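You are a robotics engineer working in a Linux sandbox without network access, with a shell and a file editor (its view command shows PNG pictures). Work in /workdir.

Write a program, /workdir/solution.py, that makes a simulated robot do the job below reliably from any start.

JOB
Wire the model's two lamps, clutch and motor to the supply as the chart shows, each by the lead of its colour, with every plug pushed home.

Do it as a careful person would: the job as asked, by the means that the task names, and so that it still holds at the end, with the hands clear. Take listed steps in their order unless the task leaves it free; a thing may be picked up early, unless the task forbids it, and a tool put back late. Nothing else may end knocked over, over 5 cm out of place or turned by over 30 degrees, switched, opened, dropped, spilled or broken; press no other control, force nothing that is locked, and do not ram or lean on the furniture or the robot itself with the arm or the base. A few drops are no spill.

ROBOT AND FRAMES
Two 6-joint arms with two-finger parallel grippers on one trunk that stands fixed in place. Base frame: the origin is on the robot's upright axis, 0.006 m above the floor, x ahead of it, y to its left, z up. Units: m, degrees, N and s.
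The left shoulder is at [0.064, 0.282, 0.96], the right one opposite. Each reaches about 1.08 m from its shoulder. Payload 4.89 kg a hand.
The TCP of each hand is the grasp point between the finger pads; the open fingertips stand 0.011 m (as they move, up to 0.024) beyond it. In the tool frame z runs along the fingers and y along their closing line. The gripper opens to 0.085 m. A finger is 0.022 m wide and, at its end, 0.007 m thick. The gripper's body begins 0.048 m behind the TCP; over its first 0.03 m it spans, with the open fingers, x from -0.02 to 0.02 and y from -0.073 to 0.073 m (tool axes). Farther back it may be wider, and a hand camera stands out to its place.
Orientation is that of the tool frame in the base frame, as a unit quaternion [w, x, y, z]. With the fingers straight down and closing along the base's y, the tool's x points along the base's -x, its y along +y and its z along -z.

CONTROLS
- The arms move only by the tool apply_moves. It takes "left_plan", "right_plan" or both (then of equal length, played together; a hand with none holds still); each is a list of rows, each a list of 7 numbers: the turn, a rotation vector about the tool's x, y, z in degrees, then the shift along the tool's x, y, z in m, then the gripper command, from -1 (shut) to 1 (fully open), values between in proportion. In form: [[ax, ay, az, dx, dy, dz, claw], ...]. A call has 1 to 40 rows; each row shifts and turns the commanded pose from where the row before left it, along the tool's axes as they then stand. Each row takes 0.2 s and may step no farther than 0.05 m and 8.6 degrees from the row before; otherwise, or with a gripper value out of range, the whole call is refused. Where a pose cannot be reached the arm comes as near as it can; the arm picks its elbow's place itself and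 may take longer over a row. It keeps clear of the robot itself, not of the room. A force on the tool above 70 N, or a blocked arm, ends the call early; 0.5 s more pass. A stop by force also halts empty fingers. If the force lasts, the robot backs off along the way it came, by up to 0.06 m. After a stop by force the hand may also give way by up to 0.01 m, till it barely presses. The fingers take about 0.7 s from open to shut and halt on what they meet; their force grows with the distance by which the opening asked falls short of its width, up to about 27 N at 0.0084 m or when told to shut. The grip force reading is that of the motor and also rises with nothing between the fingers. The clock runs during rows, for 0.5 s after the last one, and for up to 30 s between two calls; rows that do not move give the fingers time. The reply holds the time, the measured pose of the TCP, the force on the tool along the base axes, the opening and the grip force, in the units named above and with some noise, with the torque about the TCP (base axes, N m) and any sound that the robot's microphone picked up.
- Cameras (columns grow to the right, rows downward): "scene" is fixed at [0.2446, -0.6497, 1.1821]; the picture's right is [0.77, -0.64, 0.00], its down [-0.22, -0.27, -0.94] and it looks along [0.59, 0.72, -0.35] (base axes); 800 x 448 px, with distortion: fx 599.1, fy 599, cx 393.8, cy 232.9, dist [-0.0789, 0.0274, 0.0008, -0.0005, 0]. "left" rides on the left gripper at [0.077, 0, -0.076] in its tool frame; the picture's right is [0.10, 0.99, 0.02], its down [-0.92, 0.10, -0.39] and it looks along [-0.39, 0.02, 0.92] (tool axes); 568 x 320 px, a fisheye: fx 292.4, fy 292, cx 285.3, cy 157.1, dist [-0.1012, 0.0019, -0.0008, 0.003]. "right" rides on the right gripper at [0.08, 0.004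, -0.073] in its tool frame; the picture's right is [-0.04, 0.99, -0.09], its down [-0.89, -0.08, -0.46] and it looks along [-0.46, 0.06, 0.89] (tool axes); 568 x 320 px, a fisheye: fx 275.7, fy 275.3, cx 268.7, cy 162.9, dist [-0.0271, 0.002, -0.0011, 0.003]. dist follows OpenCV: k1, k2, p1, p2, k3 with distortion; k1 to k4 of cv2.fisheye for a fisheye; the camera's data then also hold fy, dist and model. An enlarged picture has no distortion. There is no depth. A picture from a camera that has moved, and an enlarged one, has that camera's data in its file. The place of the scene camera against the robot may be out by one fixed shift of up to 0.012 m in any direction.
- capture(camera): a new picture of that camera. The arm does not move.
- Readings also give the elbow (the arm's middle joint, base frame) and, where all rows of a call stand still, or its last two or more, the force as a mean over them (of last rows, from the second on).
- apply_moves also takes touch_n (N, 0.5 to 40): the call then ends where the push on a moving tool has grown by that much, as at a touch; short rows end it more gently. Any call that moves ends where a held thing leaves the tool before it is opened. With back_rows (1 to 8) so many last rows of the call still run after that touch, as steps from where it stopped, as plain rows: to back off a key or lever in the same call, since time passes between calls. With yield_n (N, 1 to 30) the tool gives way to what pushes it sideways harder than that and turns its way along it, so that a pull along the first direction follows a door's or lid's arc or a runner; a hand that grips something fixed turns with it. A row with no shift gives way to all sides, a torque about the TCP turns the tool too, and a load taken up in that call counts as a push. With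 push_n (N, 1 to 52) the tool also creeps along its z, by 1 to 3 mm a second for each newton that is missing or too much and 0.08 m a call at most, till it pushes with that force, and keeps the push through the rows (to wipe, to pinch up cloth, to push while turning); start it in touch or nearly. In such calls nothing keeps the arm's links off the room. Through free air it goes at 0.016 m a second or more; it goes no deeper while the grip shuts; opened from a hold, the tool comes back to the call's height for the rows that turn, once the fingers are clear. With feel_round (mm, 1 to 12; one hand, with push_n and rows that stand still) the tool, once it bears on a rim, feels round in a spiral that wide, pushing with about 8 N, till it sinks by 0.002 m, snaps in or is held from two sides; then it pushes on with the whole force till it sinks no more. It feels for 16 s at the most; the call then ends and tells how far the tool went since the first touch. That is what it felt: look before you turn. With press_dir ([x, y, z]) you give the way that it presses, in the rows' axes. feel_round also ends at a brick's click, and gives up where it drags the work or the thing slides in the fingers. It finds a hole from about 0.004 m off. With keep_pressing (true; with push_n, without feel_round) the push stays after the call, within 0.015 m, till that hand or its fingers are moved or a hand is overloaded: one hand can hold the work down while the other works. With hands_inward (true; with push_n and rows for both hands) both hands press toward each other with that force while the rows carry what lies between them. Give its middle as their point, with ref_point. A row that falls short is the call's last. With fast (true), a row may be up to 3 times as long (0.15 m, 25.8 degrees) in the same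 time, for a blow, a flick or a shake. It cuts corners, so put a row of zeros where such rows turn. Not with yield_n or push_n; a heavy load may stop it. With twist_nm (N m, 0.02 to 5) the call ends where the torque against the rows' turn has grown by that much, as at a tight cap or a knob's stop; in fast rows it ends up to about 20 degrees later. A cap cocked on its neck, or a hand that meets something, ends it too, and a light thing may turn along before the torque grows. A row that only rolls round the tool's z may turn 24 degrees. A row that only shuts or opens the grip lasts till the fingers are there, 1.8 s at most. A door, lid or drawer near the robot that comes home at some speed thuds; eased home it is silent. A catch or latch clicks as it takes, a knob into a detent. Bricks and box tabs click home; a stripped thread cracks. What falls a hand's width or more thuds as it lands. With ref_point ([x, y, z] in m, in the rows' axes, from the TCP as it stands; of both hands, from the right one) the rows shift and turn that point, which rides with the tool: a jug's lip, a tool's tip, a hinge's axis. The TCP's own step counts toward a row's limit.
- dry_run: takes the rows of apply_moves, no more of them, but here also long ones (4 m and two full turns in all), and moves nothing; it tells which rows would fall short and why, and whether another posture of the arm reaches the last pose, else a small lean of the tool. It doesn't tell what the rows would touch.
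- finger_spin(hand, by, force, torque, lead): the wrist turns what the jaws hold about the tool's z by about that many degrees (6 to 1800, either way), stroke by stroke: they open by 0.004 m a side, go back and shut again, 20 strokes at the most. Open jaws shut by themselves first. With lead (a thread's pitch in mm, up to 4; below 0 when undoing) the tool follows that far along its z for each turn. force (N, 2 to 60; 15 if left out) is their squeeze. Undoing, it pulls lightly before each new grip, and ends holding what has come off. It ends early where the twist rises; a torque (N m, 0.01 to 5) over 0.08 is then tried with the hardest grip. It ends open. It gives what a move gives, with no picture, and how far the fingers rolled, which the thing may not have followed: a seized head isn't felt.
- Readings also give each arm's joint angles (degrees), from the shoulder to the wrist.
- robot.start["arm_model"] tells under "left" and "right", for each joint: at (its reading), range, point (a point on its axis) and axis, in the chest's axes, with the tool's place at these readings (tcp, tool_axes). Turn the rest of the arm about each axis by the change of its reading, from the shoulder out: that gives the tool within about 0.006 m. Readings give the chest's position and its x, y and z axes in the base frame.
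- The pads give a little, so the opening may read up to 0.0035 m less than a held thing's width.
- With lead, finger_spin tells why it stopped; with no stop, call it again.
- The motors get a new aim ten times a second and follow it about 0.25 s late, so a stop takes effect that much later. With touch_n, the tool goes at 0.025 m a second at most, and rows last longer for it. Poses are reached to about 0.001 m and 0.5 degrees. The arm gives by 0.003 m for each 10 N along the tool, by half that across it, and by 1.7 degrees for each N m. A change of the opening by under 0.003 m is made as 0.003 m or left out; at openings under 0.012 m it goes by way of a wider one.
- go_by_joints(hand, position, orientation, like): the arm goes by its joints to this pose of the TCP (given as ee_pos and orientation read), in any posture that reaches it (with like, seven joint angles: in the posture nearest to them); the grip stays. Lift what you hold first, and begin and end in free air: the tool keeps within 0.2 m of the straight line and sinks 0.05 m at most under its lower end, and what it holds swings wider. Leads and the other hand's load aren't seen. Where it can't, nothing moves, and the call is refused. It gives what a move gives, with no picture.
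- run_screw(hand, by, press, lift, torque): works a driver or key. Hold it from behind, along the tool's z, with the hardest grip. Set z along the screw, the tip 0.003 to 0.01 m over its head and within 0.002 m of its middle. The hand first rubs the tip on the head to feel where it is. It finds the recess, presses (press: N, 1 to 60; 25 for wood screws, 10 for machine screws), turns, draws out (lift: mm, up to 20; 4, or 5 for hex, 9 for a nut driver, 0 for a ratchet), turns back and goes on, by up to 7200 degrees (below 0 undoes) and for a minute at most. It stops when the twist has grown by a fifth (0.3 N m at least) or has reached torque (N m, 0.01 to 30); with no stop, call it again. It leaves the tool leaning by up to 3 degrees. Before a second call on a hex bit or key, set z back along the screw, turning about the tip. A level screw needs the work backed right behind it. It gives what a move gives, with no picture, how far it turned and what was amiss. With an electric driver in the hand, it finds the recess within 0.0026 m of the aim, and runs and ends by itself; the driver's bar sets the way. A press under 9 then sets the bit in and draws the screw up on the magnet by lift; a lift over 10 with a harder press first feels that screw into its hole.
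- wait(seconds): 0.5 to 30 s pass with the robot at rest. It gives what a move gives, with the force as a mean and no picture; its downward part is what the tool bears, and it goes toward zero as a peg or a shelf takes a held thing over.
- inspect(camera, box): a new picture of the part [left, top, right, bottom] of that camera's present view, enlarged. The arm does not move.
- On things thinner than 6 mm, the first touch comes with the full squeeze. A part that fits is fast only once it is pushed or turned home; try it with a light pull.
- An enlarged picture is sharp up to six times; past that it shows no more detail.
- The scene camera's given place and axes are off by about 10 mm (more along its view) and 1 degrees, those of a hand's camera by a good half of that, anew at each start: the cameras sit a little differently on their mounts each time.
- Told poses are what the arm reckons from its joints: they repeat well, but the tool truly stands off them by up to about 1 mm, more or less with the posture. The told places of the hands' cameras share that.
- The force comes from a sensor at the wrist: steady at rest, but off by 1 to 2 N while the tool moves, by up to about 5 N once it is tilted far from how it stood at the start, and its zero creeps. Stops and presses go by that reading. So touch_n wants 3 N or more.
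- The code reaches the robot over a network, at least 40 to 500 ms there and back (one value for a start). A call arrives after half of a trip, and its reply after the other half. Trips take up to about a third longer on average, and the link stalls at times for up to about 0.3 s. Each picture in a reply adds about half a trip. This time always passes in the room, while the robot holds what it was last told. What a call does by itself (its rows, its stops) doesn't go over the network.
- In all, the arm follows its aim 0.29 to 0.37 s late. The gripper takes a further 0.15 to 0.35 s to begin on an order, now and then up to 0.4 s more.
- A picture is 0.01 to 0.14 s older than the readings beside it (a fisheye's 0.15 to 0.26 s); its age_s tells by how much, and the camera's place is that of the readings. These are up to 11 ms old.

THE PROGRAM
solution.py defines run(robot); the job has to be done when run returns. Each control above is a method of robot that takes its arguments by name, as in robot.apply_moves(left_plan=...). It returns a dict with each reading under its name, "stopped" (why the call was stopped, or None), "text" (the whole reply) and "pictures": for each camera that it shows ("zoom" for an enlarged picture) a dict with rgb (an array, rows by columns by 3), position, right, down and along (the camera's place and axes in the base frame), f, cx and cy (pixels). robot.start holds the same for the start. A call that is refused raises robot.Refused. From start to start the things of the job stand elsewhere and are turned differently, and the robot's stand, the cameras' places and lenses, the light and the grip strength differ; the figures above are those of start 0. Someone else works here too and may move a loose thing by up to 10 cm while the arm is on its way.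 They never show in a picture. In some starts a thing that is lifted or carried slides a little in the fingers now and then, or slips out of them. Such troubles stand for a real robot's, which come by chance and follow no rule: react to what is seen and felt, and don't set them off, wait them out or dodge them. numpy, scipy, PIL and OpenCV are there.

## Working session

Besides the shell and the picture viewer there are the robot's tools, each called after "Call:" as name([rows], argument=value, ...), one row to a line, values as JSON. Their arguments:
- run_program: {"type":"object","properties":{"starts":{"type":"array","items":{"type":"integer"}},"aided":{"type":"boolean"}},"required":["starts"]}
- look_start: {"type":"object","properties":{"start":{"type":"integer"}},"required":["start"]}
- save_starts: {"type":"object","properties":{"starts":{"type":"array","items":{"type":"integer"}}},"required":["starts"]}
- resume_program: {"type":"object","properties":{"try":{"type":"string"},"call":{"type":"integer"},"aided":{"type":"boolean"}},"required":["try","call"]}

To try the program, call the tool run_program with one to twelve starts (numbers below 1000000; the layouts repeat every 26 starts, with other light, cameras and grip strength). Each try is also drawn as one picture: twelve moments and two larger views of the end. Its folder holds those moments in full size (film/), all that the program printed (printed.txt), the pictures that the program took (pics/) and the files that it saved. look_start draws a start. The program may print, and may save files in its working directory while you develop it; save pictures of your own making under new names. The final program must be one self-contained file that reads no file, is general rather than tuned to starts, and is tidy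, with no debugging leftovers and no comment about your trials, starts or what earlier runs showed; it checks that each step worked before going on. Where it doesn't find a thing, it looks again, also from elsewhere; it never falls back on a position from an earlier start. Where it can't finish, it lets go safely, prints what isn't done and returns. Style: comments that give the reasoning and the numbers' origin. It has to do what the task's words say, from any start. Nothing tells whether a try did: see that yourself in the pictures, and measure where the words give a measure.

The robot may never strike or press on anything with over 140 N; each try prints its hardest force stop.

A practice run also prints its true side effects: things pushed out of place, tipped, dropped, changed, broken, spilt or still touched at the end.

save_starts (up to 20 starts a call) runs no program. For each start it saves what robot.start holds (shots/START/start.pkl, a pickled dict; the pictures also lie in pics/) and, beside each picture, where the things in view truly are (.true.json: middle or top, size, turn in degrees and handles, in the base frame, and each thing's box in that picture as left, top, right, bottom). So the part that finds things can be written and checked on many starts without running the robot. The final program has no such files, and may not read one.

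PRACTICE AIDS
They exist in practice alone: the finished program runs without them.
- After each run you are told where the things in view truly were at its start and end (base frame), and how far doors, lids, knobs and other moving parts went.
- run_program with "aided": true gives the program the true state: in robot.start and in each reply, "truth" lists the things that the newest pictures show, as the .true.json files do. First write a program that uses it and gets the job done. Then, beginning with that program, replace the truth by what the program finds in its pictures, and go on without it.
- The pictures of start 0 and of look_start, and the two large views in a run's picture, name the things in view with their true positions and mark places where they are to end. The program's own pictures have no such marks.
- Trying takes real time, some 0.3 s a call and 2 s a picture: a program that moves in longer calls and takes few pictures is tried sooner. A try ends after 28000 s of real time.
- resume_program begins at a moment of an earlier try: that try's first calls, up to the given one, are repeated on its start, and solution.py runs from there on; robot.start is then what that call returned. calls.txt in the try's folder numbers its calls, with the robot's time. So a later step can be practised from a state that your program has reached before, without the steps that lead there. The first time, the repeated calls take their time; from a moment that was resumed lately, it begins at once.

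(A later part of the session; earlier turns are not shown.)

```bash
cd /workdir && sed -n 420,900p solution.py
```

```text
            view = View(picture, corrections[camera])
            depth = (places[indices] - view.eye) @ view.axes[:, 2:]
            out.append(((view.project(places[indices]) - pixels) * depth / view.f).ravel())
        return np.concatenate(out)

    def residuals(x):
        # A socket is sighted to 0.3 mm, the mounts are told to about 0.6 degrees and
        # 6 mm, and the row is straight to 0.5 mm.
        corrections, places = unpack(x)
        return np.r_[misses(x) / 0.0003, corrections[:, :3].ravel() / 0.01,
                     corrections[:, 3:].ravel() / 0.006, (places - sockets).ravel() / 0.1,
                     (places - Rig(places).regular()).ravel() / 0.0005]

    # The second, harsher loss disregards a dot that was taken for a socket.
    x = np.r_[np.zeros(12), sockets.ravel()]
    for loss in ("soft_l1", "cauchy"):
        x = least_squares(residuals, x, loss=loss, f_scale=2, x_scale=0.01).x
    return *unpack(x), np.median(np.abs(misses(x)))


# ---------------------------------------------------------------- the chart

# Hues of the leads and of the chart's lines, once the light's cast is taken out.
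HUES = {"red": 1, "yellow": 45, "green": 137, "blue": 223}


def hue_match(hsv, colour):
    """1 near the colour's hue, fading to 0. Red and yellow are close, so they get less room."""
    room = 24 if colour in ("red", "yellow") else 40
    return np.clip((room - np.abs(wrap(hsv[..., 0] - HUES[colour]))) / 8, 0, 1)


def read_chart(view, rig):
    """For each colour its (load, terminal), and the pixels of the lines' lower ends.

    A line starts at a terminal above and ends at a load below. Terminals and loads are
    drawn in the model's order, so the ends' ranks from the left tell the wiring. None
    unless both sets of ends form an even row."""
    rgb = cv2.GaussianBlur(view.rgb.astype(np.float32), (0, 0), 0.8)
    paper = cv2.morphologyEx(rgb, cv2.MORPH_CLOSE, disc(8))
    hsv = cv2.cvtColor(rgb / (paper + 1), cv2.COLOR_RGB2HSV)
    pixels = np.stack(np.meshgrid(*map(np.arange, rgb.shape[1::-1])), -1)
    # Heights on a plane about where the chart stands keep the bench's things out.
    places = view.on_plane(pixels, rig.point(0.25, 0, 0), rig.inward)
    _, left, up = np.moveaxis(rig.local(places), -1, 0)
    sheet = (up > 0.1) & (up < 0.38) & (np.abs(left) < 0.4)
    sheet &= paper.min(2) > 0.65 * np.percentile(paper.min(2)[sheet], 90)
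    inked = ndimage.binary_erosion(sheet, iterations=6) & (hsv[..., 1] * hsv[..., 2] > 0.11)
    for box in rig.boxes():
        inked[inked] = ~box.hides(view.eye, places[inked])
    ends = []
    for colour in HUES:
        pieces, _ = ndimage.label(inked & (hue_match(hsv, colour) > 0.5), np.ones((3, 3)))
        line = (pieces > 0) & (np.bincount(pieces.ravel())[pieces] >= 20)
        if not line.any():
            return None
        tips = (line & (up < up[line].min() + 0.007), line & (up > up[line].max() - 0.007))
        ends.append([[left[tip].mean(), up[tip].mean(), *pixels[tip].mean(0)] for tip in tips])
    ranks, rows = [], np.swapaxes(ends, 0, 1)
    for row in rows:
        order = np.argsort(-row[:, 0])
        steps = np.diff(row[order, :2], axis=0)
        if np.abs(steps - steps.mean(0)).max() > 0.3 * abs(steps[:, 0].mean()):
            return None
        ranks.append(np.argsort(order))
    wiring = {c: (LOADS[i], TERMINALS[j]) for c, i, j in zip(HUES, *ranks)}
    return wiring, rows[0][np.argsort(ranks[0]), 2:]


def triangulate(views, pixels):
    """The point nearest to the rays through these pixels."""
    across = [np.eye(3) - np.outer(ray, ray) for ray in map(View.rays, views, pixels)]
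    return np.linalg.solve(sum(across), sum(a @ view.eye for a, view in zip(across, views)))


def chart_box(views, lower_ends, rig):
    """The room that the chart's stand takes, from its lines' lower ends in two views."""
    dots = np.array([triangulate(views, pixels) for pixels in zip(*lower_ends)])
    pitch = np.linalg.norm(dots[0] - dots[3]) / 3
    axes = frame(heading(dots[0] - dots[3]) - 90)
    # The stand's half sizes and its middle, in pitches of these ends.
    half = np.array([1.0, 2.15, 1.8]) * pitch
    middle = dots.mean(0) + 0.6 * pitch * axes[:, 0]
    return Box(np.r_[middle[:2], rig.bench + half[2]], axes, half)


# ---------------------------------------------------------------- plugs and cables

# A plug is a rounded square body with a pin ahead and a black boot behind.
BODY_LENGTH, BODY_WIDTH, BODY_ROUNDING = 0.0312, 0.0155, 0.003
PIN_LENGTH, PIN_WIDTH = 0.0292, 0.0056
BOOT_LENGTH, BOOT_WIDTH = 0.010, 0.008
CABLE_WIDTH = 0.005


class Plug(namedtuple("Plug", "middle axes scale")):
    """The middle of a plug's body, and its axes: along the pin, left and up."""

    @property
    def yaw(self):
        return heading(self.axes[:, 0])

    @property
    def pitch(self):
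        return float(np.degrees(np.arcsin(self.axes[2, 0])))

    @property
    def spread(self):
        """How much wider than its own width the body lies, if it is rolled onto an edge."""
        left, up = np.abs(unit(self.axes[2, 1:]))
        return BODY_WIDTH * self.scale * (left + up - 1)

    def rolled(self, angle):
        return self._replace(axes=self.axes @ frame(0, 0, angle))

    @property
    def tip(self):
        return self.along(BODY_LENGTH / 2 + PIN_LENGTH)

    def along(self, distance):
        return self.middle + np.multiply.outer(distance, self.axes[:, 0]) * self.scale

    def body(self, grown=0.0):
        half = np.array([BODY_LENGTH, BODY_WIDTH, BODY_WIDTH]) / 2 * self.scale
        return Box(self.middle, self.axes, half + grown)

    def boxes(self):
        """The body, and a thin box from the pin's tip to the boot's end."""
        half = np.array([(PIN_LENGTH + BODY_LENGTH + BOOT_LENGTH) / 2, 0.003, 0.003])
        return [self.body(), Box(self.along((PIN_LENGTH - BOOT_LENGTH) / 2), self.axes, half)]

    def carried(self, before, after):
        """Where the plug goes with a hand that moves from one pose to another."""
        turn = after.axes @ before.axes.T
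        return Plug(after.p + turn @ (self.middle - before.p), turn @ self.axes, self.scale)


class Colours:
    """A view's colours, with the cast taken out by the bench's grey."""

    def __init__(self, view, grey):
        self.view = view
        rgb = cv2.GaussianBlur(view.rgb.astype(np.float32), (0, 0), 0.6) / np.float32(grey)
        self.hsv = cv2.cvtColor(rgb, cv2.COLOR_RGB2HSV)
        self.brightness = self.hsv[..., 2]
        self.leads = np.float32(np.max([self.purity(colour) for colour in HUES], axis=0) > 0.25)

    def bare(self, points):
        """Whether the view shows plain grey bench at these points."""
        return ((self.view.sample(self.hsv[..., 1], points) < 0.22)
                & (self.view.sample(self.brightness, points) > 0.35))

    def strength(self, colour):
        """How much of the colour each pixel has; the bench's brightness counts 1."""
        return hue_match(self.hsv, colour) * self.hsv[..., 1] * self.brightness

    def purity(self, colour):
        """Like strength, but hardly changed by shade; the offset quiets dark noise."""
        return self.strength(colour) / (self.brightness + 0.12)


def bench_grey(view, rig):
    """The colour of the bench top before the supply."""
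    patch = np.array([rig.point(-i, j, 0) for i in np.linspace(0.03, 0.12, 10)
                      for j in np.linspace(-0.15, 0.15, 20)])
    patch = patch[view.shows(patch)]
    return np.array([np.median(view.sample(view.rgb[..., c], patch)) for c in range(3)])


def outline(view, plug, count=96):
    """Points around the body's silhouette, and their outward normals, in pixels."""
    ball = unit([v for v in itertools.product((-1, -0.4, 0, 0.4, 1), repeat=3) if any(v)])
    skin = plug.body(-BODY_ROUNDING).corners()[:, None] + BODY_ROUNDING * ball
    hull = cv2.convexHull(view.project(skin.reshape(-1, 3)).astype(np.float32))[:, 0]
    hull = np.vstack([hull, hull[:1]])
    run = np.r_[0, np.cumsum(np.linalg.norm(np.diff(hull, axis=0), axis=1))]
    at = np.arange(count) * run[-1] / count
    points = np.column_stack([np.interp(at, run, hull[:, i]) for i in (0, 1)])
    normals = unit(np.roll(points, -1, 0) - np.roll(points, 1, 0)) @ [[0, -1], [1, 0]]
    return points, normals * np.sign(np.sum(normals * (points - points.mean(0))))


def edge_rays(view, purity, plug, reach, screens=()):
    """Rays to where the colour ends, within reach of the plug's expected silhouette,
    and the share of the silhouette on which such an edge shows. Parts that lie behind
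    the screens are left out, since the edge there is the screen's."""
    points, normals = outline(view, plug)
    per_metre = view.f / ((plug.middle - view.eye) @ view.axes[:, 2])
    # The boot and the cable cover a part of the silhouette.
    tail = view.project(plug.along(-BODY_LENGTH / 2 - np.linspace(0, 0.025, 14)))
    free = np.linalg.norm(points[:, None] - tail, axis=2).min(1) > 0.0048 * per_metre
    behind = view.eye + view.rays(points) * (np.linalg.norm(plug.middle - view.eye) + 0.02)
    for box in screens:
        free &= ~box.hides(view.eye, behind)
    if not free.any():
        return [], 0.0
    points, normals = points[free], normals[free]
    blur = max(0.8, 0.00012 * per_metre)
    offsets = np.arange(-1, 1.001, 1 / 40) * (reach * per_metre + 2 * blur)
    profiles = lookup(purity, points[:, None] + offsets[:, None] * normals[:, None])
    sigma = blur / (offsets[1] - offsets[0])
    drops = -ndimage.gaussian_filter1d(profiles, sigma, order=1, mode="nearest") * sigma * 2.5
    best = (drops * (1 - 0.5 * (offsets / offsets[-1]) ** 2)).argmax(1)
    edges = points + offsets[best, None] * normals
    inside = np.all((edges > 3) & (edges < np.subtract(purity.shape[::-1], 4)), axis=1)
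    clear = (drops[np.arange(len(best)), best] > 0.07) & inside
    return view.rays(edges[clear]), clear.mean()


def grazing(view, rays, plug):
    """How far each ray passes outside the body; zero on its true silhouette."""
    depths = np.linalg.norm(plug.middle - view.eye) + np.arange(-0.02, 0.02, 0.0006)
    points = view.eye + depths[:, None, None] * rays
    return plug.body(-BODY_ROUNDING).distance(points).min(0) - BODY_ROUNDING


def fit_plug(colours, colour, guess, leeway, reach=0.003, screens=()):
    """Fit the body to the colour's edges. leeway is how far it may well be from guess:
    along its three axes, then about them. Gives the plug and the share of its silhouette
    that lies on an edge."""
    view, purity, leeway = colours.view, colours.purity(colour), np.array(leeway)

    def placed(x):
        turn = Rotation.from_rotvec(x[3:] * leeway[3:], degrees=True).as_matrix()
        shift = guess.axes @ (x[:3] * leeway[:3])
        return Plug(guess.middle + shift, guess.axes @ turn, guess.scale)

    # An edge is good to half a pixel, and the body's shape to 0.1 mm.
    noise = 0.0001 + 0.5 * np.linalg.norm(guess.middle - view.eye) / view.f
    x = np.zeros(6)
    for band in sorted({reach, 0.003, 0.0015, 0.0008}, reverse=True):
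        rays, share = edge_rays(view, purity, placed(x), band, screens)
        if len(rays) < 12:
            return guess, 0.0
        x = least_squares(lambda x: np.r_[grazing(view, rays, placed(x)) / noise / 2, x], x,
                          loss="soft_l1", diff_step=1e-3, max_nfev=15).x
    return placed(x), share * np.mean(np.abs(grazing(view, rays, placed(x))) < 3 * noise)


def fit_lying_plug(colours, colour, guess, screens):
    """Fit a plug on the bench from near by, where it shows whether its cable's twist has
    rolled it onto an edge. Lying flat is far more common, and wins a close call."""
    fits = []
    for roll in (0, -30, 30):
        start = guess.rolled(roll)
        start = start._replace(middle=start.middle + start.spread / 2 * UP)
        leeway = (0.005, 0.005, 0.0005, 15 if roll else 5, 3, 8)
        plug, share = fit_plug(colours, colour, start, leeway, 0.005, screens)
        fits.append((share - 0.03 * bool(roll), plug))
    return max(fits, key=lambda fit: fit[0])[::-1]


def apart(options):
    """Of (score, plug) options, best first, those that overlap no better one."""
    kept = []
    for score, plug in sorted(options, key=lambda option: -option[0]):
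        if all(other.body(0.004).distance(plug.middle) > 0 for _, other in kept):
            kept.append((score, plug))
    return kept


def spot_plugs(colours, colour, middles, scale):
    """Plugs that lie flat with their middles among the given points, best first.

    A plug shows as an evenly coloured top, then a dark gap for the boot, then colour
    again for the cable, with no colour on the pin or on at least one side. A perfect
    match scores 1.4."""
    view, strength = colours.view, colours.strength(colour)
    top, rear = BODY_WIDTH / 2, -BODY_LENGTH / 2
    middles = middles[view.sample(strength, middles + top * UP) > 0.2]
    probes = {"top": [(x, y, top) for x in np.linspace(-0.012, 0.012, 4)
                      for y in (-0.0045, 0.0045)],
              "boot": [(rear - x, 0, 0.003) for x in (0.005, 0.0075)],
              "cable": [(rear - BOOT_LENGTH - 0.006, y, 0) for y in (-0.002, 0, 0.002)],
              "pin": [(-rear + x, 0, 0.002) for x in (0.009, 0.016, 0.023)],
              "sides": [(x, y, 0) for y in (-0.014, 0.014) for x in (-0.01, 0, 0.01)]}
    options = []
    for yaw in range(0, 360, 8):
        axes = frame(yaw)
        at = {k: middles[:, None] + scale * np.array(v) @ axes.T for k, v in probes.items()}
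        seen = {k: view.sample(strength, points) for k, points in at.items()}
        level = seen["top"].mean(1) + 1e-6
        share = {k: np.minimum(v / level[:, None], 1) for k, v in seen.items()}
        sides = share["sides"].reshape(-1, 2, 3).mean(2)
        dimness = (view.sample(colours.brightness, at["boot"]).mean(1)
                   / (view.sample(colours.brightness, at["top"]).mean(1) + 1e-6))
        score = (share["top"].min(1) - share["boot"].mean(1) - 0.7 * dimness
                 + 0.6 * np.minimum(share["cable"].max(1), 0.7) - 0.4 * share["pin"].mean(1)
                 - 0.4 * sides.min(1) - 0.15 * sides.max(1))
        options += [(score[i], Plug(middles[i], axes, scale)) for i in np.flatnonzero(score > 0.5)]
    return apart(options)


def coloured_points(room, colours, colour, height):
    """Every other pixel of that colour, as a point at that height over the bench, if it
    lies within the arms' reach of the model and is not on the model or the chart."""
    view, rig = colours.view, room.rig
    pixels = 2 * np.argwhere(colours.strength(colour)[::2, ::2] > 0.2)[:, ::-1]
    points = view.on_plane(pixels, rig.point(0, 0, height))
    return points[(np.abs(rig.local(points)) < (0.38, 0.8, 1)).all(1) & ~room.hides(view, points)]


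def find_plugs(room, colours, colour):
    """The plugs of that colour that lie on the bench in this view, best first. Pattern
    and outline both have to fit, or a bend of the cable would pass for a plug."""
    middles = coloured_points(room, colours, colour, BODY_WIDTH) - BODY_WIDTH / 2 * UP
    plugs = []
    for score, guess in spot_plugs(colours, colour, middles, room.rig.scale)[:4]:
        plug, share = fit_plug(colours, colour, guess, (0.003, 0.003, 0.0003, 1, 1, 8))
        around = plug.middle + 0.03 * np.array([ahead(yaw) for yaw in range(0, 360, 15)])
        if share > 0.6 and score + share > 1.45 and colours.bare(around).mean() > 0.35:
            plugs.append(plug)
    return plugs


def find_cable(room, colours, colour):
    """Straight bits of cable with bare bench for a finger on each side. They are given
    in the form of plugs, so that they can be taken and carried in the same way."""
    points = coloured_points(room, colours, colour, CABLE_WIDTH / 2)
    along = np.outer(np.linspace(-0.012, 0.012, 5), (1, 0, 0))
    beside = np.array([(x, y, 0) for x in (-0.012, 0, 0.012)
                       for y in (-0.016, -0.008, 0.008, 0.016)])
    purity, options = colours.purity(colour), []
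    for yaw in range(-90, 90, 10):
        axes = frame(room.rig.yaw + yaw)
        score = (colours.view.sample(purity, points[:, None] + along @ axes.T).min(1)
                 * colours.bare(points[:, None] + beside @ axes.T).all(1))
        options += [(score[i], Plug(points[i], axes, 1.0)) for i in np.flatnonzero(score > 0.25)]
    return [bit for _, bit in apart(options)]


def standing_out(rig, colours, colour, socket):
    """How far a plug of that colour is short of home in the socket; None without one."""
    plug, share = max((fit_plug(colours, colour, rig.seated(socket, short),
                                (0.004, 0.0007, 0.0005, 10, 1, 1))
                       for short in np.arange(0, 0.021, 0.005)), key=lambda fit: round(fit[1], 1))
    return (rig.seated(socket).middle - plug.middle) @ rig.inward if share > 0.45 else None


# ---------------------------------------------------------------- room to move

@functools.lru_cache(None)
def hand_shape(opening):
    """Balls (x, y, z, radius), in the tool's axes, that cover the fingers with their
    links, then the gripper's body, the wrist and the camera with its bracket. The
    fingers grow from their given size at the tip to the given size of the body."""
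    balls = []
    for up in (0, 0.008, 0.016, 0.026, 0.038, 0.05, 0.062, 0.075, 0.09):
        thick = np.interp(up, (0, 0.02, 0.05, 0.09), (0.007, 0.01, 0.033, 0.05))
        wide = np.interp(up, (0.035, 0.07), (0.011, 0.02))
        z = fingertip(opening) - up
        balls += [(x * wide, side * min(opening / 2 + y * thick, 0.075), z, 0)
                  for x in (-1, 0, 1) for y in (0, 0.5, 1) for side in (-1, 1)]
    balls += [(0, 0, z, 0.04) for z in (-0.1, -0.13, -0.16)]
    balls += [(0, 0, z, 0.065) for z in (-0.22, -0.27)]
    balls += [(0.08, 0, -0.08, 0.028), (0.06, 0, -0.12, 0.028)]
    return np.array(balls)


def pads(pose, opening):
    """The two finger pads, each half a millimetre larger all round."""
    half, z = np.array([0.0115, 0.004, 0.02]), fingertip(opening) - 0.0195
    return [Box(pose.p + pose.axes @ [0, side * (opening / 2 + 0.0035), z], pose.axes, half)
            for side in (-1, 1)]


class Room:
    """The things that a hand has to keep clear of."""

    def __init__(self, rig):
        self.rig = rig
        self.fixed = rig.boxes()
        self.plugged = set()

    @property
    def boxes(self):
        return self.fixed + [box for socket in self.plugged
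                             for box in self.rig.seated(socket).boxes()]

    def clearance(self, pose, opening, others=()):
        """The gap between the hand in that pose and the nearest thing."""
        balls = hand_shape(round(opening, 3))
        points = pose.p + balls[:, :3] @ pose.axes.T
        return min((box.distance(points) - balls[:, 3]).min() for box in (*self.boxes, *others))

    def hides(self, view, points):
        return np.any([box.hides(view.eye, points) for box in self.boxes], axis=0)

    def passable(self, arm, way):
        """Whether the arm reaches all along the way and passes everything by 15 mm, or
        by half as much as the way's own ends do."""
        opening = max(arm.opening, arm.width)
        poses = [a.toward(b, share) for a, b in zip(way, way[1:])
                 for share in np.linspace(0, 1, 14)]
        ends = min(self.clearance(way[0], opening), self.clearance(way[-1], opening))
        needed = min(0.015, ends / 2, ends - 0.002)
        return all(arm.reaches(pose, 0.003) and self.clearance(pose, opening) > needed
                   for pose in poses[1:])

    def route(self, arm, goal):
        """Poses that lead to goal: straight if there is room, else drawn back along the
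        fingers at both ends, and higher or nearer to the robot in between."""
        start, goal = arm.pose, arm.unwound(goal)
        ways = []
        # Loops of cable are not among the boxes; they stand lower than 0.13 m.
        high = min(start.p[2], goal.p[2]) > self.rig.bench + 0.13
        if high or np.linalg.norm(goal.p - start.p) < 0.05:
            ways.append([goal])
        for nearer, height in itertools.product((0, 0.08, 0.2), (0.14, 0.2, 0.28)):
            raised = (end.backed(max(0, self.rig.bench + height - end.p[2]))
                      for end in (start, goal))
            between = (arm.within_reach(pose.moved(-nearer * self.rig.inward)) for pose in raised)
            ways.append([*between, goal])
        return next((way for way in ways if self.passable(arm, [start, *way])), None)


def finger_pose(point, yaw, tilt, lean, opening, bench):
    """The pose in which the fingers' middle line runs through point, and their tips
    stand 4.5 mm past it, or their lowest corner 0.8 mm over the bench."""
    pose = Pose(point, yaw, tilt, lean)
    x, y, z = np.abs(pose.axes[2])
    room = (point[2] - bench - 0.0008 - 0.011 * x - (opening / 2 + 0.007) * y) / z
    return pose.backed(fingertip(BODY_WIDTH) - min(0.0045, room))


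def clutter(colours, plug, point, width, opening):
    """The share of the bench between the plug and a finger's back that leads cover."""
    spots = np.array([[point + plug.axes @ [x, side * y, -0.003]
                       for x in np.linspace(-0.012, 0.012, 7)
                       for y in np.linspace(width / 2 + 0.0027, opening / 2 + 0.008, 6)]
                      for side in (-1, 1)])
    covered = colours.view.sample(colours.leads, spots) > 0.5
    return (covered & ~plug.body(0.0015).hides(colours.view.eye, spots)).mean(1).max()


# Where a plug can be held, as (place along it, width there, opening, cost). Only its body
# is firm enough for the push; the pin or the cable's end will do to draw it out of a tight spot.
HOLDS = ((-0.001, BODY_WIDTH, 0.03, 0), (-0.001, BODY_WIDTH, 0.021, 0.3),
         (-0.007, BODY_WIDTH, 0.03, 0.4), (-0.007, BODY_WIDTH, 0.021, 0.7),
         (0.007, BODY_WIDTH, 0.021, 1.0),
         (0.032, PIN_WIDTH, 0.018, 0.6), (0.032, PIN_WIDTH, 0.009, 1.0),
         (-0.031, CABLE_WIDTH, 0.018, 0.8))
CABLE_HOLDS = ((0, CABLE_WIDTH, 0.02, 2),)
# A tilt of 20 degrees keeps the gripper's body off the lamp when the plug is home. More
# tilt reaches farther, until at 35 degrees the camera meets the bench.
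TILTS = (20, 14, 27, 33, 0, -15)
LEANS = (0, -12, 12, -24, 24)

# A plug or a bit of cable as it was seen, with the other loose plugs' boxes in that view.
Sighting = namedtuple("Sighting", "plug colours others holds")
Grasp = namedtuple("Grasp", "cost pose opening width spread tilt firm")


def grasps(room, arm, sighting):
    """All ways in which the arm can take what was sighted. Their cost rises with cables
    under the fingers, an unusual angle, a shallow hold and a gap of less than 8 mm."""
    plug, colours, others, holds = sighting
    own = heading(plug.middle - arm.base)
    # A plug that points at the shoulder is taken askew; the pads turn it as they shut.
    yaw = own + np.clip(wrap(plug.yaw - own), -155, 155)
    near = [box for box in others if box.distance(plug.middle) < 0.08]
    for place, width, opening, hold_cost in holds:
        point, spread = plug.along(place), plug.spread * (width == BODY_WIDTH)
        if opening - width < 0.002 + 0.022 * abs(np.tan(np.radians(yaw - plug.yaw))):
            continue
        opening += spread
        covered = clutter(colours, plug, point, width + spread, opening)
        hold_cost += 6 * covered + 12 * covered ** 2
        for tilt, lean in itertools.product(TILTS, LEANS):
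            pose = finger_pose(point, yaw, tilt + plug.pitch, lean, opening, room.rig.bench)
            short = np.linalg.norm(pose.p - point) - fingertip(BODY_WIDTH)
            if (pose.tilt > 35 or short > 0.003
                    or not (arm.reaches(pose) and arm.reaches(pose.backed(0.06)))):
                continue
            gap = min(room.clearance(pose.backed(back), opening, near) for back in (0, 0.02, 0.06))
            if gap > 0.0005:
                cost = (hold_cost + abs(tilt - 20) / 30 + abs(lean) / 60
                        + max(0, short + 0.002) / 0.005 + 2 * max(0, 1 - gap / 0.008) ** 2)
                firm = width == BODY_WIDTH and tilt > 10 and abs(lean) < 15
                yield Grasp(cost, pose, opening, width * plug.scale, spread, tilt, firm)
```

```bash
cd /workdir && sed -n 900,1280p solution.py
```

```text
# ---------------------------------------------------------------- what to move next

# Plugs travel in a lane this far before the panel, about midway to the bench's edge.
LANE = -0.085
# A lead is 0.34 m long. It is stiff enough to tow its other plug from 0.23 m on, and a
# plug is taken no farther than 0.3 m from the socket that holds the other one.
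LEASH, TETHER = 0.23, 0.3
# Places, inward and leftward, where a plug may be laid down to be taken again.
SPOTS = [(inward, left) for inward in (-0.075, 0, 0.07) for left in np.arange(-0.6, 0.61, 0.04)]
# Plans are weighed by cost. An easy one has about 1, an extra move adds 2, and leaving
# a plug where it is hard to take adds 4.
GOOD_PLAN = 3
# A lead takes two moves at least; the rest is for untangling it and for mishaps.
MOST_MOVES = 20

Plan = namedtuple("Plan", "cost arm sighting grasp socket track")


def towed(point, tug, leash):
    """Where a point on a leash ends when the leash's other end is at tug."""
    return tug + (point - tug) * min(1, leash / (np.linalg.norm(point - tug) + 1e-9))


def hemmed_in(room, point):
    """0 where a hand has room for a plug that lies any way round, rising to 1 by a box."""
    gap = min(box.distance(point + 0.01 * UP) for box in room.boxes)
    return np.clip((0.075 - gap) / 0.04, 0, 1)


class Lead:
    """A lead, the two sockets that the chart gives it, and how it has fared so far."""

    def __init__(self, colour, sockets, room):
        self.colour, self.sockets, self.room = colour, sockets, room
        self.last_seen = [room.rig.point(0.15, 0, 0)]   # only orders the search
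        self.failed = []                                # grasps that came to nothing
        self.moves = self.laid_down = 0

    @property
    def open(self):
        return [socket for socket in self.sockets if socket not in self.room.plugged]

    @property
    def anchors(self):
        """The feet of the sockets that hold the lead."""
        rig = self.room.rig
        return [np.r_[rig.sockets[socket][:2], rig.bench]
                for socket in self.room.plugged.intersection(self.sockets)]

    def turn(self):
        """A lead that is begun goes first, then the one nearest to the panel's front,
        which lies in the others' way. One that needs room, or keeps failing, waits."""
        inward, left, _ = self.room.rig.local(np.mean(self.last_seen, axis=0))
        cramped = max(hemmed_in(self.room, point) for point in self.last_seen) * (inward > 0.05)
        remote = abs(left) + 2 * max(inward + 0.03, 0)
        return self.moves // 8, len(self.open), remote + 0.5 * cramped


class Planner:
    """Gathers views of one lead and weighs the ways to go on with it: a plug into a
    socket, or a plug or the cable to a place on the bench from which that goes better."""

    def __init__(self, room, arms, lead):
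        self.room, self.rig, self.arms, self.lead = room, room.rig, arms, lead
        self.views, self.sightings = [], []
        self.free = np.zeros(len(SPOTS))

    def add_view(self, colours, plugs):
        if colours is None:
            return
        self.views.append(colours)
        self.free = np.maximum(self.free, self.free_shares(colours))
        for plug in plugs[self.lead.colour]:
            if len(self.sightings) < len(self.lead.open) and all(
                    old.plug.body(0.004).distance(plug.middle) > 0 for old in self.sightings):
                others = [box for each in plugs.values() for other in each if other is not plug
                          for box in other.boxes()]
                self.sightings.append(Sighting(plug, colours, others, HOLDS))

    def best(self, thorough=False):
        """The cheapest plan, or None. Only a thorough search thinks of the cable."""
        plans = [plan for sighting in self.sightings for plan in self.plans(sighting, self.arms)]
        if thorough and not any(plan.cost < 2 * GOOD_PLAN for plan in plans):
            plans += [plan for bit in self.cable_bits() for plan in self.plans(bit, self.arms)]
        return min(plans, key=lambda plan: plan.cost, default=None)

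    def revised(self, plan, sighting):
        """The plan made anew for a closer sighting of the same thing."""
        self.sightings = [sighting if old is plan.sighting else old for old in self.sightings]
        plans = list(self.plans(sighting, [plan.arm]))
        if not plans:
            raise Failed("there is no room for the fingers")
        return min(plans, key=lambda plan: plan.cost)

    def cable_bits(self):
        """The few bits of cable that are nearest to a loose plug, or if none is seen,
        farthest from the sockets."""
        bits = [Sighting(bit, colours, [], CABLE_HOLDS) for colours in self.views
                for bit in find_cable(self.room, colours, self.lead.colour)]
        bits = [bit for bit in bits
                if all(np.linalg.norm(bit.plug.middle - bad.pose.p) > 0.03
                       for bad in self.lead.failed)]
        start = np.mean(self.lead.anchors or [self.rig.middle], axis=0)
        return sorted(bits, key=lambda bit: min(
            (np.linalg.norm(bit.plug.middle - seen.plug.along(-0.06)) for seen in self.sightings),
            default=-np.linalg.norm(bit.plug.middle - start)))[:16:2]

    def ways_to_take(self, sighting, arm):
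        """Grasps, cheapest first; each failure with the same part within 6 cm counts
        against one."""
        def penalty(grasp):
            return sum(2 * max(0, 1 - np.linalg.norm(grasp.pose.p - bad.pose.p) / 0.06)
                       for bad in self.lead.failed if bad.width == grasp.width)

        return sorted((grasp._replace(cost=grasp.cost + penalty(grasp))
                       for grasp in grasps(self.room, arm, sighting)), key=lambda grasp: grasp.cost)

    def serves(self, arm, socket, tilt):
        """Whether the arm can push a plug into the socket, holding it at that tilt."""
        beyond = self.rig.seated(socket, -0.008).middle
        return arm.reaches(finger_pose(beyond, self.rig.yaw, tilt, 0, BODY_WIDTH, self.rig.bench))

    def track(self, start, end):
        """Points on the bench by which a plug gets from start to end, 0.1 m clear of the
        row's end as far as the lead allows."""
        rig = self.rig
        (inward, left, _), (end_inward, end_left, _) = rig.local(start), rig.local(end)
        if inward > -0.04 and abs(left) + inward > 0.24:
            wide = np.sign(left) * max(abs(left), np.sign(left) * end_left, 0.36)
            corners = [rig.point(inward, wide, 0), rig.point(end_inward, wide, 0)]
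        else:
            corners = [rig.point(min(end_inward, LANE), left, 0)]
        for anchor in self.lead.anchors:
            corners = [towed(corner, anchor, max(TETHER, np.linalg.norm(start - anchor)))
                       for corner in corners]
        return [*corners, end]

    def awkwardness(self, point):
        """0 where a plug is easy to take, rising to 1 by a box or at the end of the reach."""
        far = min(np.linalg.norm((point - arm.base)[:2]) for arm in self.arms)
        return max(hemmed_in(self.room, point), min((far - 0.97) / 0.06, 1))

    def trailing_cost(self, mate, stuck, way, leash, socket):
        """What speaks against towing the plug at mate behind this way: that it ends where
        it is hard to take, catches on the boxes, or lies under the cable of a plug that is
        in its socket by then."""
        point, snag = mate, False
        for a, b in zip(way, way[1:]):
            for share in np.linspace(0, 1, 8):
                point = towed(point, a + share * (b - a), leash)
                snag |= self.room.fixed[0].distance(point + 0.01 * UP) < -0.005
        left_stuck = stuck and np.linalg.norm(point - mate) < 0.06
        gap = min((np.linalg.norm(point - self.rig.seated(each, 0.06).middle)
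                   for each in {*self.room.plugged, socket} - {None}), default=1)
        crowded = max(0, 1 - gap / 0.1)
        return 4 * (max(self.awkwardness(point), left_stuck) + snag + crowded)

    def free_shares(self, colours):
        """For each spot, how much of a hand's room round it is bare or only under the
        lead itself; 0 unless the bench goes on for 5 cm beyond it."""
        rig = self.rig
        patch = np.mgrid[-0.04:0.05:16j, -0.035:0.035:13j, :1].reshape(3, -1).T @ rig.axes.T
        points = np.array([rig.point(*spot, 0) + patch for spot in SPOTS])
        beyond = np.array([rig.point(inward, left + 0.045 * np.sign(left), 0) + patch
                           for inward, left in SPOTS])
        bare = colours.bare(points)
        own = colours.view.sample(colours.purity(self.lead.colour), points) > 0.1
        return (bare | own).mean(1) * (bare.mean(1) > 0.6) * (colours.bare(beyond).mean(1) > 0.6)

    def places_for(self, arm, slack):
        """(place, cost) of the free spots that the arm reaches, within slack of the lead's
        socket. Best is one before the row's end, from which an arm gets to a socket."""
        rig, places = self.rig, []
        for (inward, left), free in zip(SPOTS, self.free):
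            spot = rig.point(inward, left, 0)
            if (free > 0.75 and arm.reaches(Pose(spot, rig.yaw, 10).backed(0.08))
                    and all(np.linalg.norm(spot - anchor) < slack for anchor in self.lead.anchors)):
                useful = any(each.reaches(Pose(spot, rig.yaw, 20).backed(0.03), 0.03)
                             and self.serves(each, socket, 27)
                             for each in self.arms for socket in self.lead.open)
                places.append((spot, 8 * (1 - free) + 4 * self.awkwardness(spot) + 4 * (not useful)
                               + 8 * (inward + 0.075) + abs(abs(left) - 0.36)))
        return places

    def refuge(self, arm, start):
        """The track to the best spot for a plug that cannot be put in as it is held."""
        places = self.places_for(arm, TETHER)
        return places and self.track(start, min(
            places, key=lambda place: place[1] + 3 * np.linalg.norm(place[0] - start))[0])

    def plans(self, sighting, arms):
        """All plans that begin by taking what was sighted."""
        rig, lead, start = self.rig, self.lead, sighting.plug.middle
        mate = min((other for other in self.sightings if other is not sighting),
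                   key=lambda other: np.linalg.norm(other.plug.middle - start), default=None)
        stuck = mate and not any(grasp.firm and grasp.cost < GOOD_PLAN for arm in self.arms
                                 for grasp in grasps(self.room, arm, mate))
        leash, slack = LEASH, TETHER
        if sighting.holds is CABLE_HOLDS:
            leash = np.linalg.norm(mate.plug.middle - start) if mate else 0
            slack = max((np.linalg.norm(start - anchor) for anchor in lead.anchors), default=0)
        for arm in arms:
            options = self.ways_to_take(sighting, arm)
            # Laying down gets dearer each time, and is of little use in the same place.
            goals = [(None, spot, cost + 2 + 0.5 * (1 + lead.laid_down)
                      + 2 * (np.linalg.norm(spot - start) < 0.05), options)
                     for spot, cost in self.places_for(arm, slack)]
            for socket in lead.open:
                before = rig.point(LANE, rig.local(rig.sockets[socket])[1], 0)
                goals.append((socket, before, 0, [grasp for grasp in options if grasp.firm
                                                  and self.serves(arm, socket, grasp.tilt)]))
            for socket, end, cost, suitable in goals:
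                if suitable:
                    track = self.track(start, end)
                    if mate:
                        cost += self.trailing_cost(mate.plug.middle, stuck, [start, *track],
                                                   leash, socket)
                    yield Plan(cost + suitable[0].cost + np.linalg.norm(start - arm.base),
                               arm, sighting, suitable[0], socket, track)


# ---------------------------------------------------------------- the job

# Calibration views as (place along the row, distance, yaw against the row, dip). They
# differ in all of these, or the mount's shift could not be told from the sockets' places.
CALIBRATION_VIEWS = ((0, 0.45, 0, 35), (0.13, 0.25, 30, 48), (0.13, 0.24, -30, 22),
                     (0, 0.25, -35, 50), (-0.11, 0.3, -25, 30), (0, 0.22, 25, 25))
# Views of the bench, for either side, as (inward, outward, distance, yaw, radius).
BENCH_VIEWS = ((0, 0.4, 0.4, 0, 0.32), (-0.06, 0.22, 0.33, 0, 0.24), (0.1, 0.3, 0.3, -40, 0.2),
               (-0.08, 0.04, 0.3, 0, 0.2), (0.24, 0.45, 0.4, 0, 0.28), (0.05, 0.65, 0.4, 10, 0.3))
# A carried plug passes over the plugged ones, whose tops are at 0.037 m.
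CARRY_HEIGHT = 0.06
# A force that stops a move in which a lead might snag: well over the sensor's error of
# 2 N and the drag of a lead, yet harmless to the cable.
SNAG = 7
# The arm gives by 3 mm for each 10 N.
GIVE = 0.0003


class Job:
    """The steps of the job, and what is known of its state."""

    def __init__(self, robot):
        self.arms = [Arm(robot, "left"), Arm(robot, "right")]
        self.rig = self.room = None
        self.leads = []
        self.doubtful = set()   # plugged sockets whose plugs may not be home

    # ---- moving and looking

    def park(self, arm):
        """Draw the hand back beside the trunk, out of the other arm's way."""
        rest = Pose(np.array([0.42, 0.52 * arm.side, USUAL_BENCH + 0.3]), 0, 20)
        if np.linalg.norm(arm.p - rest.p) > 0.02:
            self.follow_route(arm, rest)

    def follow_route(self, arm, goal):
        way = self.room.route(arm, goal) if self.room else [goal]
        if way is None:
            raise Failed(f"the {arm.name} hand has no free way")
        arm.travel(*way)

    def move(self, arm, goal):
        """Go to goal round the model and the chart; only one arm is at work at a time."""
        for other in self.arms:
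            if other is not arm:
                self.park(other)
        self.follow_route(arm, goal)

    def see(self, arm, target, radius):
        return Colours(arm.look(target, radius), arm.grey)

    # ---- the model and the chart

    def look_for_row(self, arm, target, distance, yaw):
        pose = arm.within_reach(arm.viewpoint(target, distance, yaw, 35))
        if not (arm.reaches(pose) and self.attempt(self.move, arm, pose)):
            return None
        row = find_socket_row(arm.look(target, 0.75 * distance))
        return None if row is None else Rig(row)

    def find_rig(self):
        """Look along the bench until the row of sockets shows, and shows again from
        straight before it."""
        for x, y, distance in ((0.85, 0.15, 0.5), (0.85, 0.35, 0.5), (0.8, 0, 0.4),
                               (0.95, 0.2, 0.45), (0.75, 0.25, 0.4)):
            for arm in self.arms:
                target = np.array([x, y * arm.side, USUAL_BENCH + SOCKET_HEIGHT])
                guess = self.look_for_row(arm, target, distance, 0)
                rig = guess and self.look_for_row(arm, guess.middle, 0.42, guess.yaw)
                if rig and np.linalg.norm(rig.middle - guess.middle) < 0.04:
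                    self.rig = rig
                    return
        raise Failed("the sockets were not found")

    def calibrate(self):
        """Look at the sockets from many sides with both cameras. That places the sockets,
        and each camera on its hand, much better than the cameras' told places would."""
        sightings, miss = [], np.inf
        for camera, arm in enumerate(self.arms):
            for place, distance, yaw, dip in CALIBRATION_VIEWS:
                rig = self.rig
                target = rig.point(0, place * arm.side, SOCKET_HEIGHT)
                poses = (arm.viewpoint(target, distance + back, rig.yaw + yaw * arm.side, dip)
                         for back in (0, 0.05, 0.1))
                pose = next(filter(arm.reaches, poses), None)
                if pose is None:
                    continue
                self.move(arm, pose)
                view = arm.look(target, 0.62 * distance)
                if arm.grey is None:
                    arm.grey = bench_grey(view, rig)
                found = [spot_socket(view, socket, rig.inward, 0.016) for socket in rig.sockets]
                indices = [i for i in range(8) if found[i] is not None]
                if len(indices) < 3:
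                    continue
                pixels = np.array([found[i] for i in indices])
                sightings.append((camera, view.picture, indices, pixels))
                corrections, sockets, miss = adjust(sightings, rig.sockets)
                self.rig = Rig(sockets)
                for each, correction in zip(self.arms, corrections):
                    each.correction = correction
        # A socket's centre is found to about 0.2 mm; far more means a false row.
        if miss > 0.001:
            raise Failed("the sockets could not be measured")
        self.room = Room(self.rig)

    def study_chart(self):
        """Read the chart behind the model until two views, from different sides, agree."""
        rig, readings = self.rig, []
        for distance, yaw in ((0.6, 10), (0.52, 20), (0.66, 5)):
            for arm in self.arms[::-1]:
                target = rig.point(0.28, 0.04 * arm.side, 0.27)
                pose = arm.viewpoint(target, distance, rig.yaw - yaw * arm.side, 10)
                self.move(arm, arm.within_reach(pose))
                view = arm.look(target - 0.04 * UP, 0.36)
                reading = read_chart(view, rig)
                if reading is None:
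                    continue
                for other, other_view, (wiring, ends) in readings:
                    if other is not arm and wiring == reading[0]:
                        self.leads = [Lead(*entry, self.room) for entry in wiring.items()]
                        stand = chart_box((view, other_view), (reading[1], ends), rig)
                        self.room.fixed.append(stand)
                        return
                readings.append((arm, view, reading))
        raise Failed("the chart could not be read")

    # ---- finding a lead

    def look_down(self, target, distance, yaw, radius, dips=(68, 58, 48, 38)):
        """A view of target by the nearer arm, as steep as it reaches; None if none can."""
        for arm in sorted(self.arms, key=lambda arm: np.linalg.norm(arm.base - target)):
            for dip in dips:
                pose = arm.viewpoint(target, distance, self.rig.yaw + yaw, dip)
                if arm.reaches(pose) and self.room.clearance(pose, FULL_OPENING) > 0.02:
                    self.move(arm, pose)
                    if arm.opening < FULL_OPENING:
                        arm.grip(FULL_OPENING)
                    return self.see(arm, target, radius)
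        return None

    def survey(self, place, side):
        """Look at a part of the bench; gives the view and each colour's loose plugs."""
        inward, outward, distance, yaw, radius = place
        target = self.rig.point(inward, outward * side, 0)
        colours = self.look_down(target, distance, yaw * side, radius)
        plugs = {}
        for lead in self.leads:
            if colours and lead.open:
                plugs[lead.colour] = find_plugs(self.room, colours, lead.colour)[:len(lead.open)]
                lead.last_seen = [plug.middle for plug in plugs[lead.colour]] or lead.last_seen
        return colours, plugs

    def search(self, lead):
        """Look for the lead, first where it should be, until its loose plugs are found
        and there is a good plan, or more views are unlikely to help."""
        expected = np.mean(lead.last_seen, axis=0)
        places = sorted(itertools.product(BENCH_VIEWS, (1, -1)), key=lambda view: np.linalg.norm(
```

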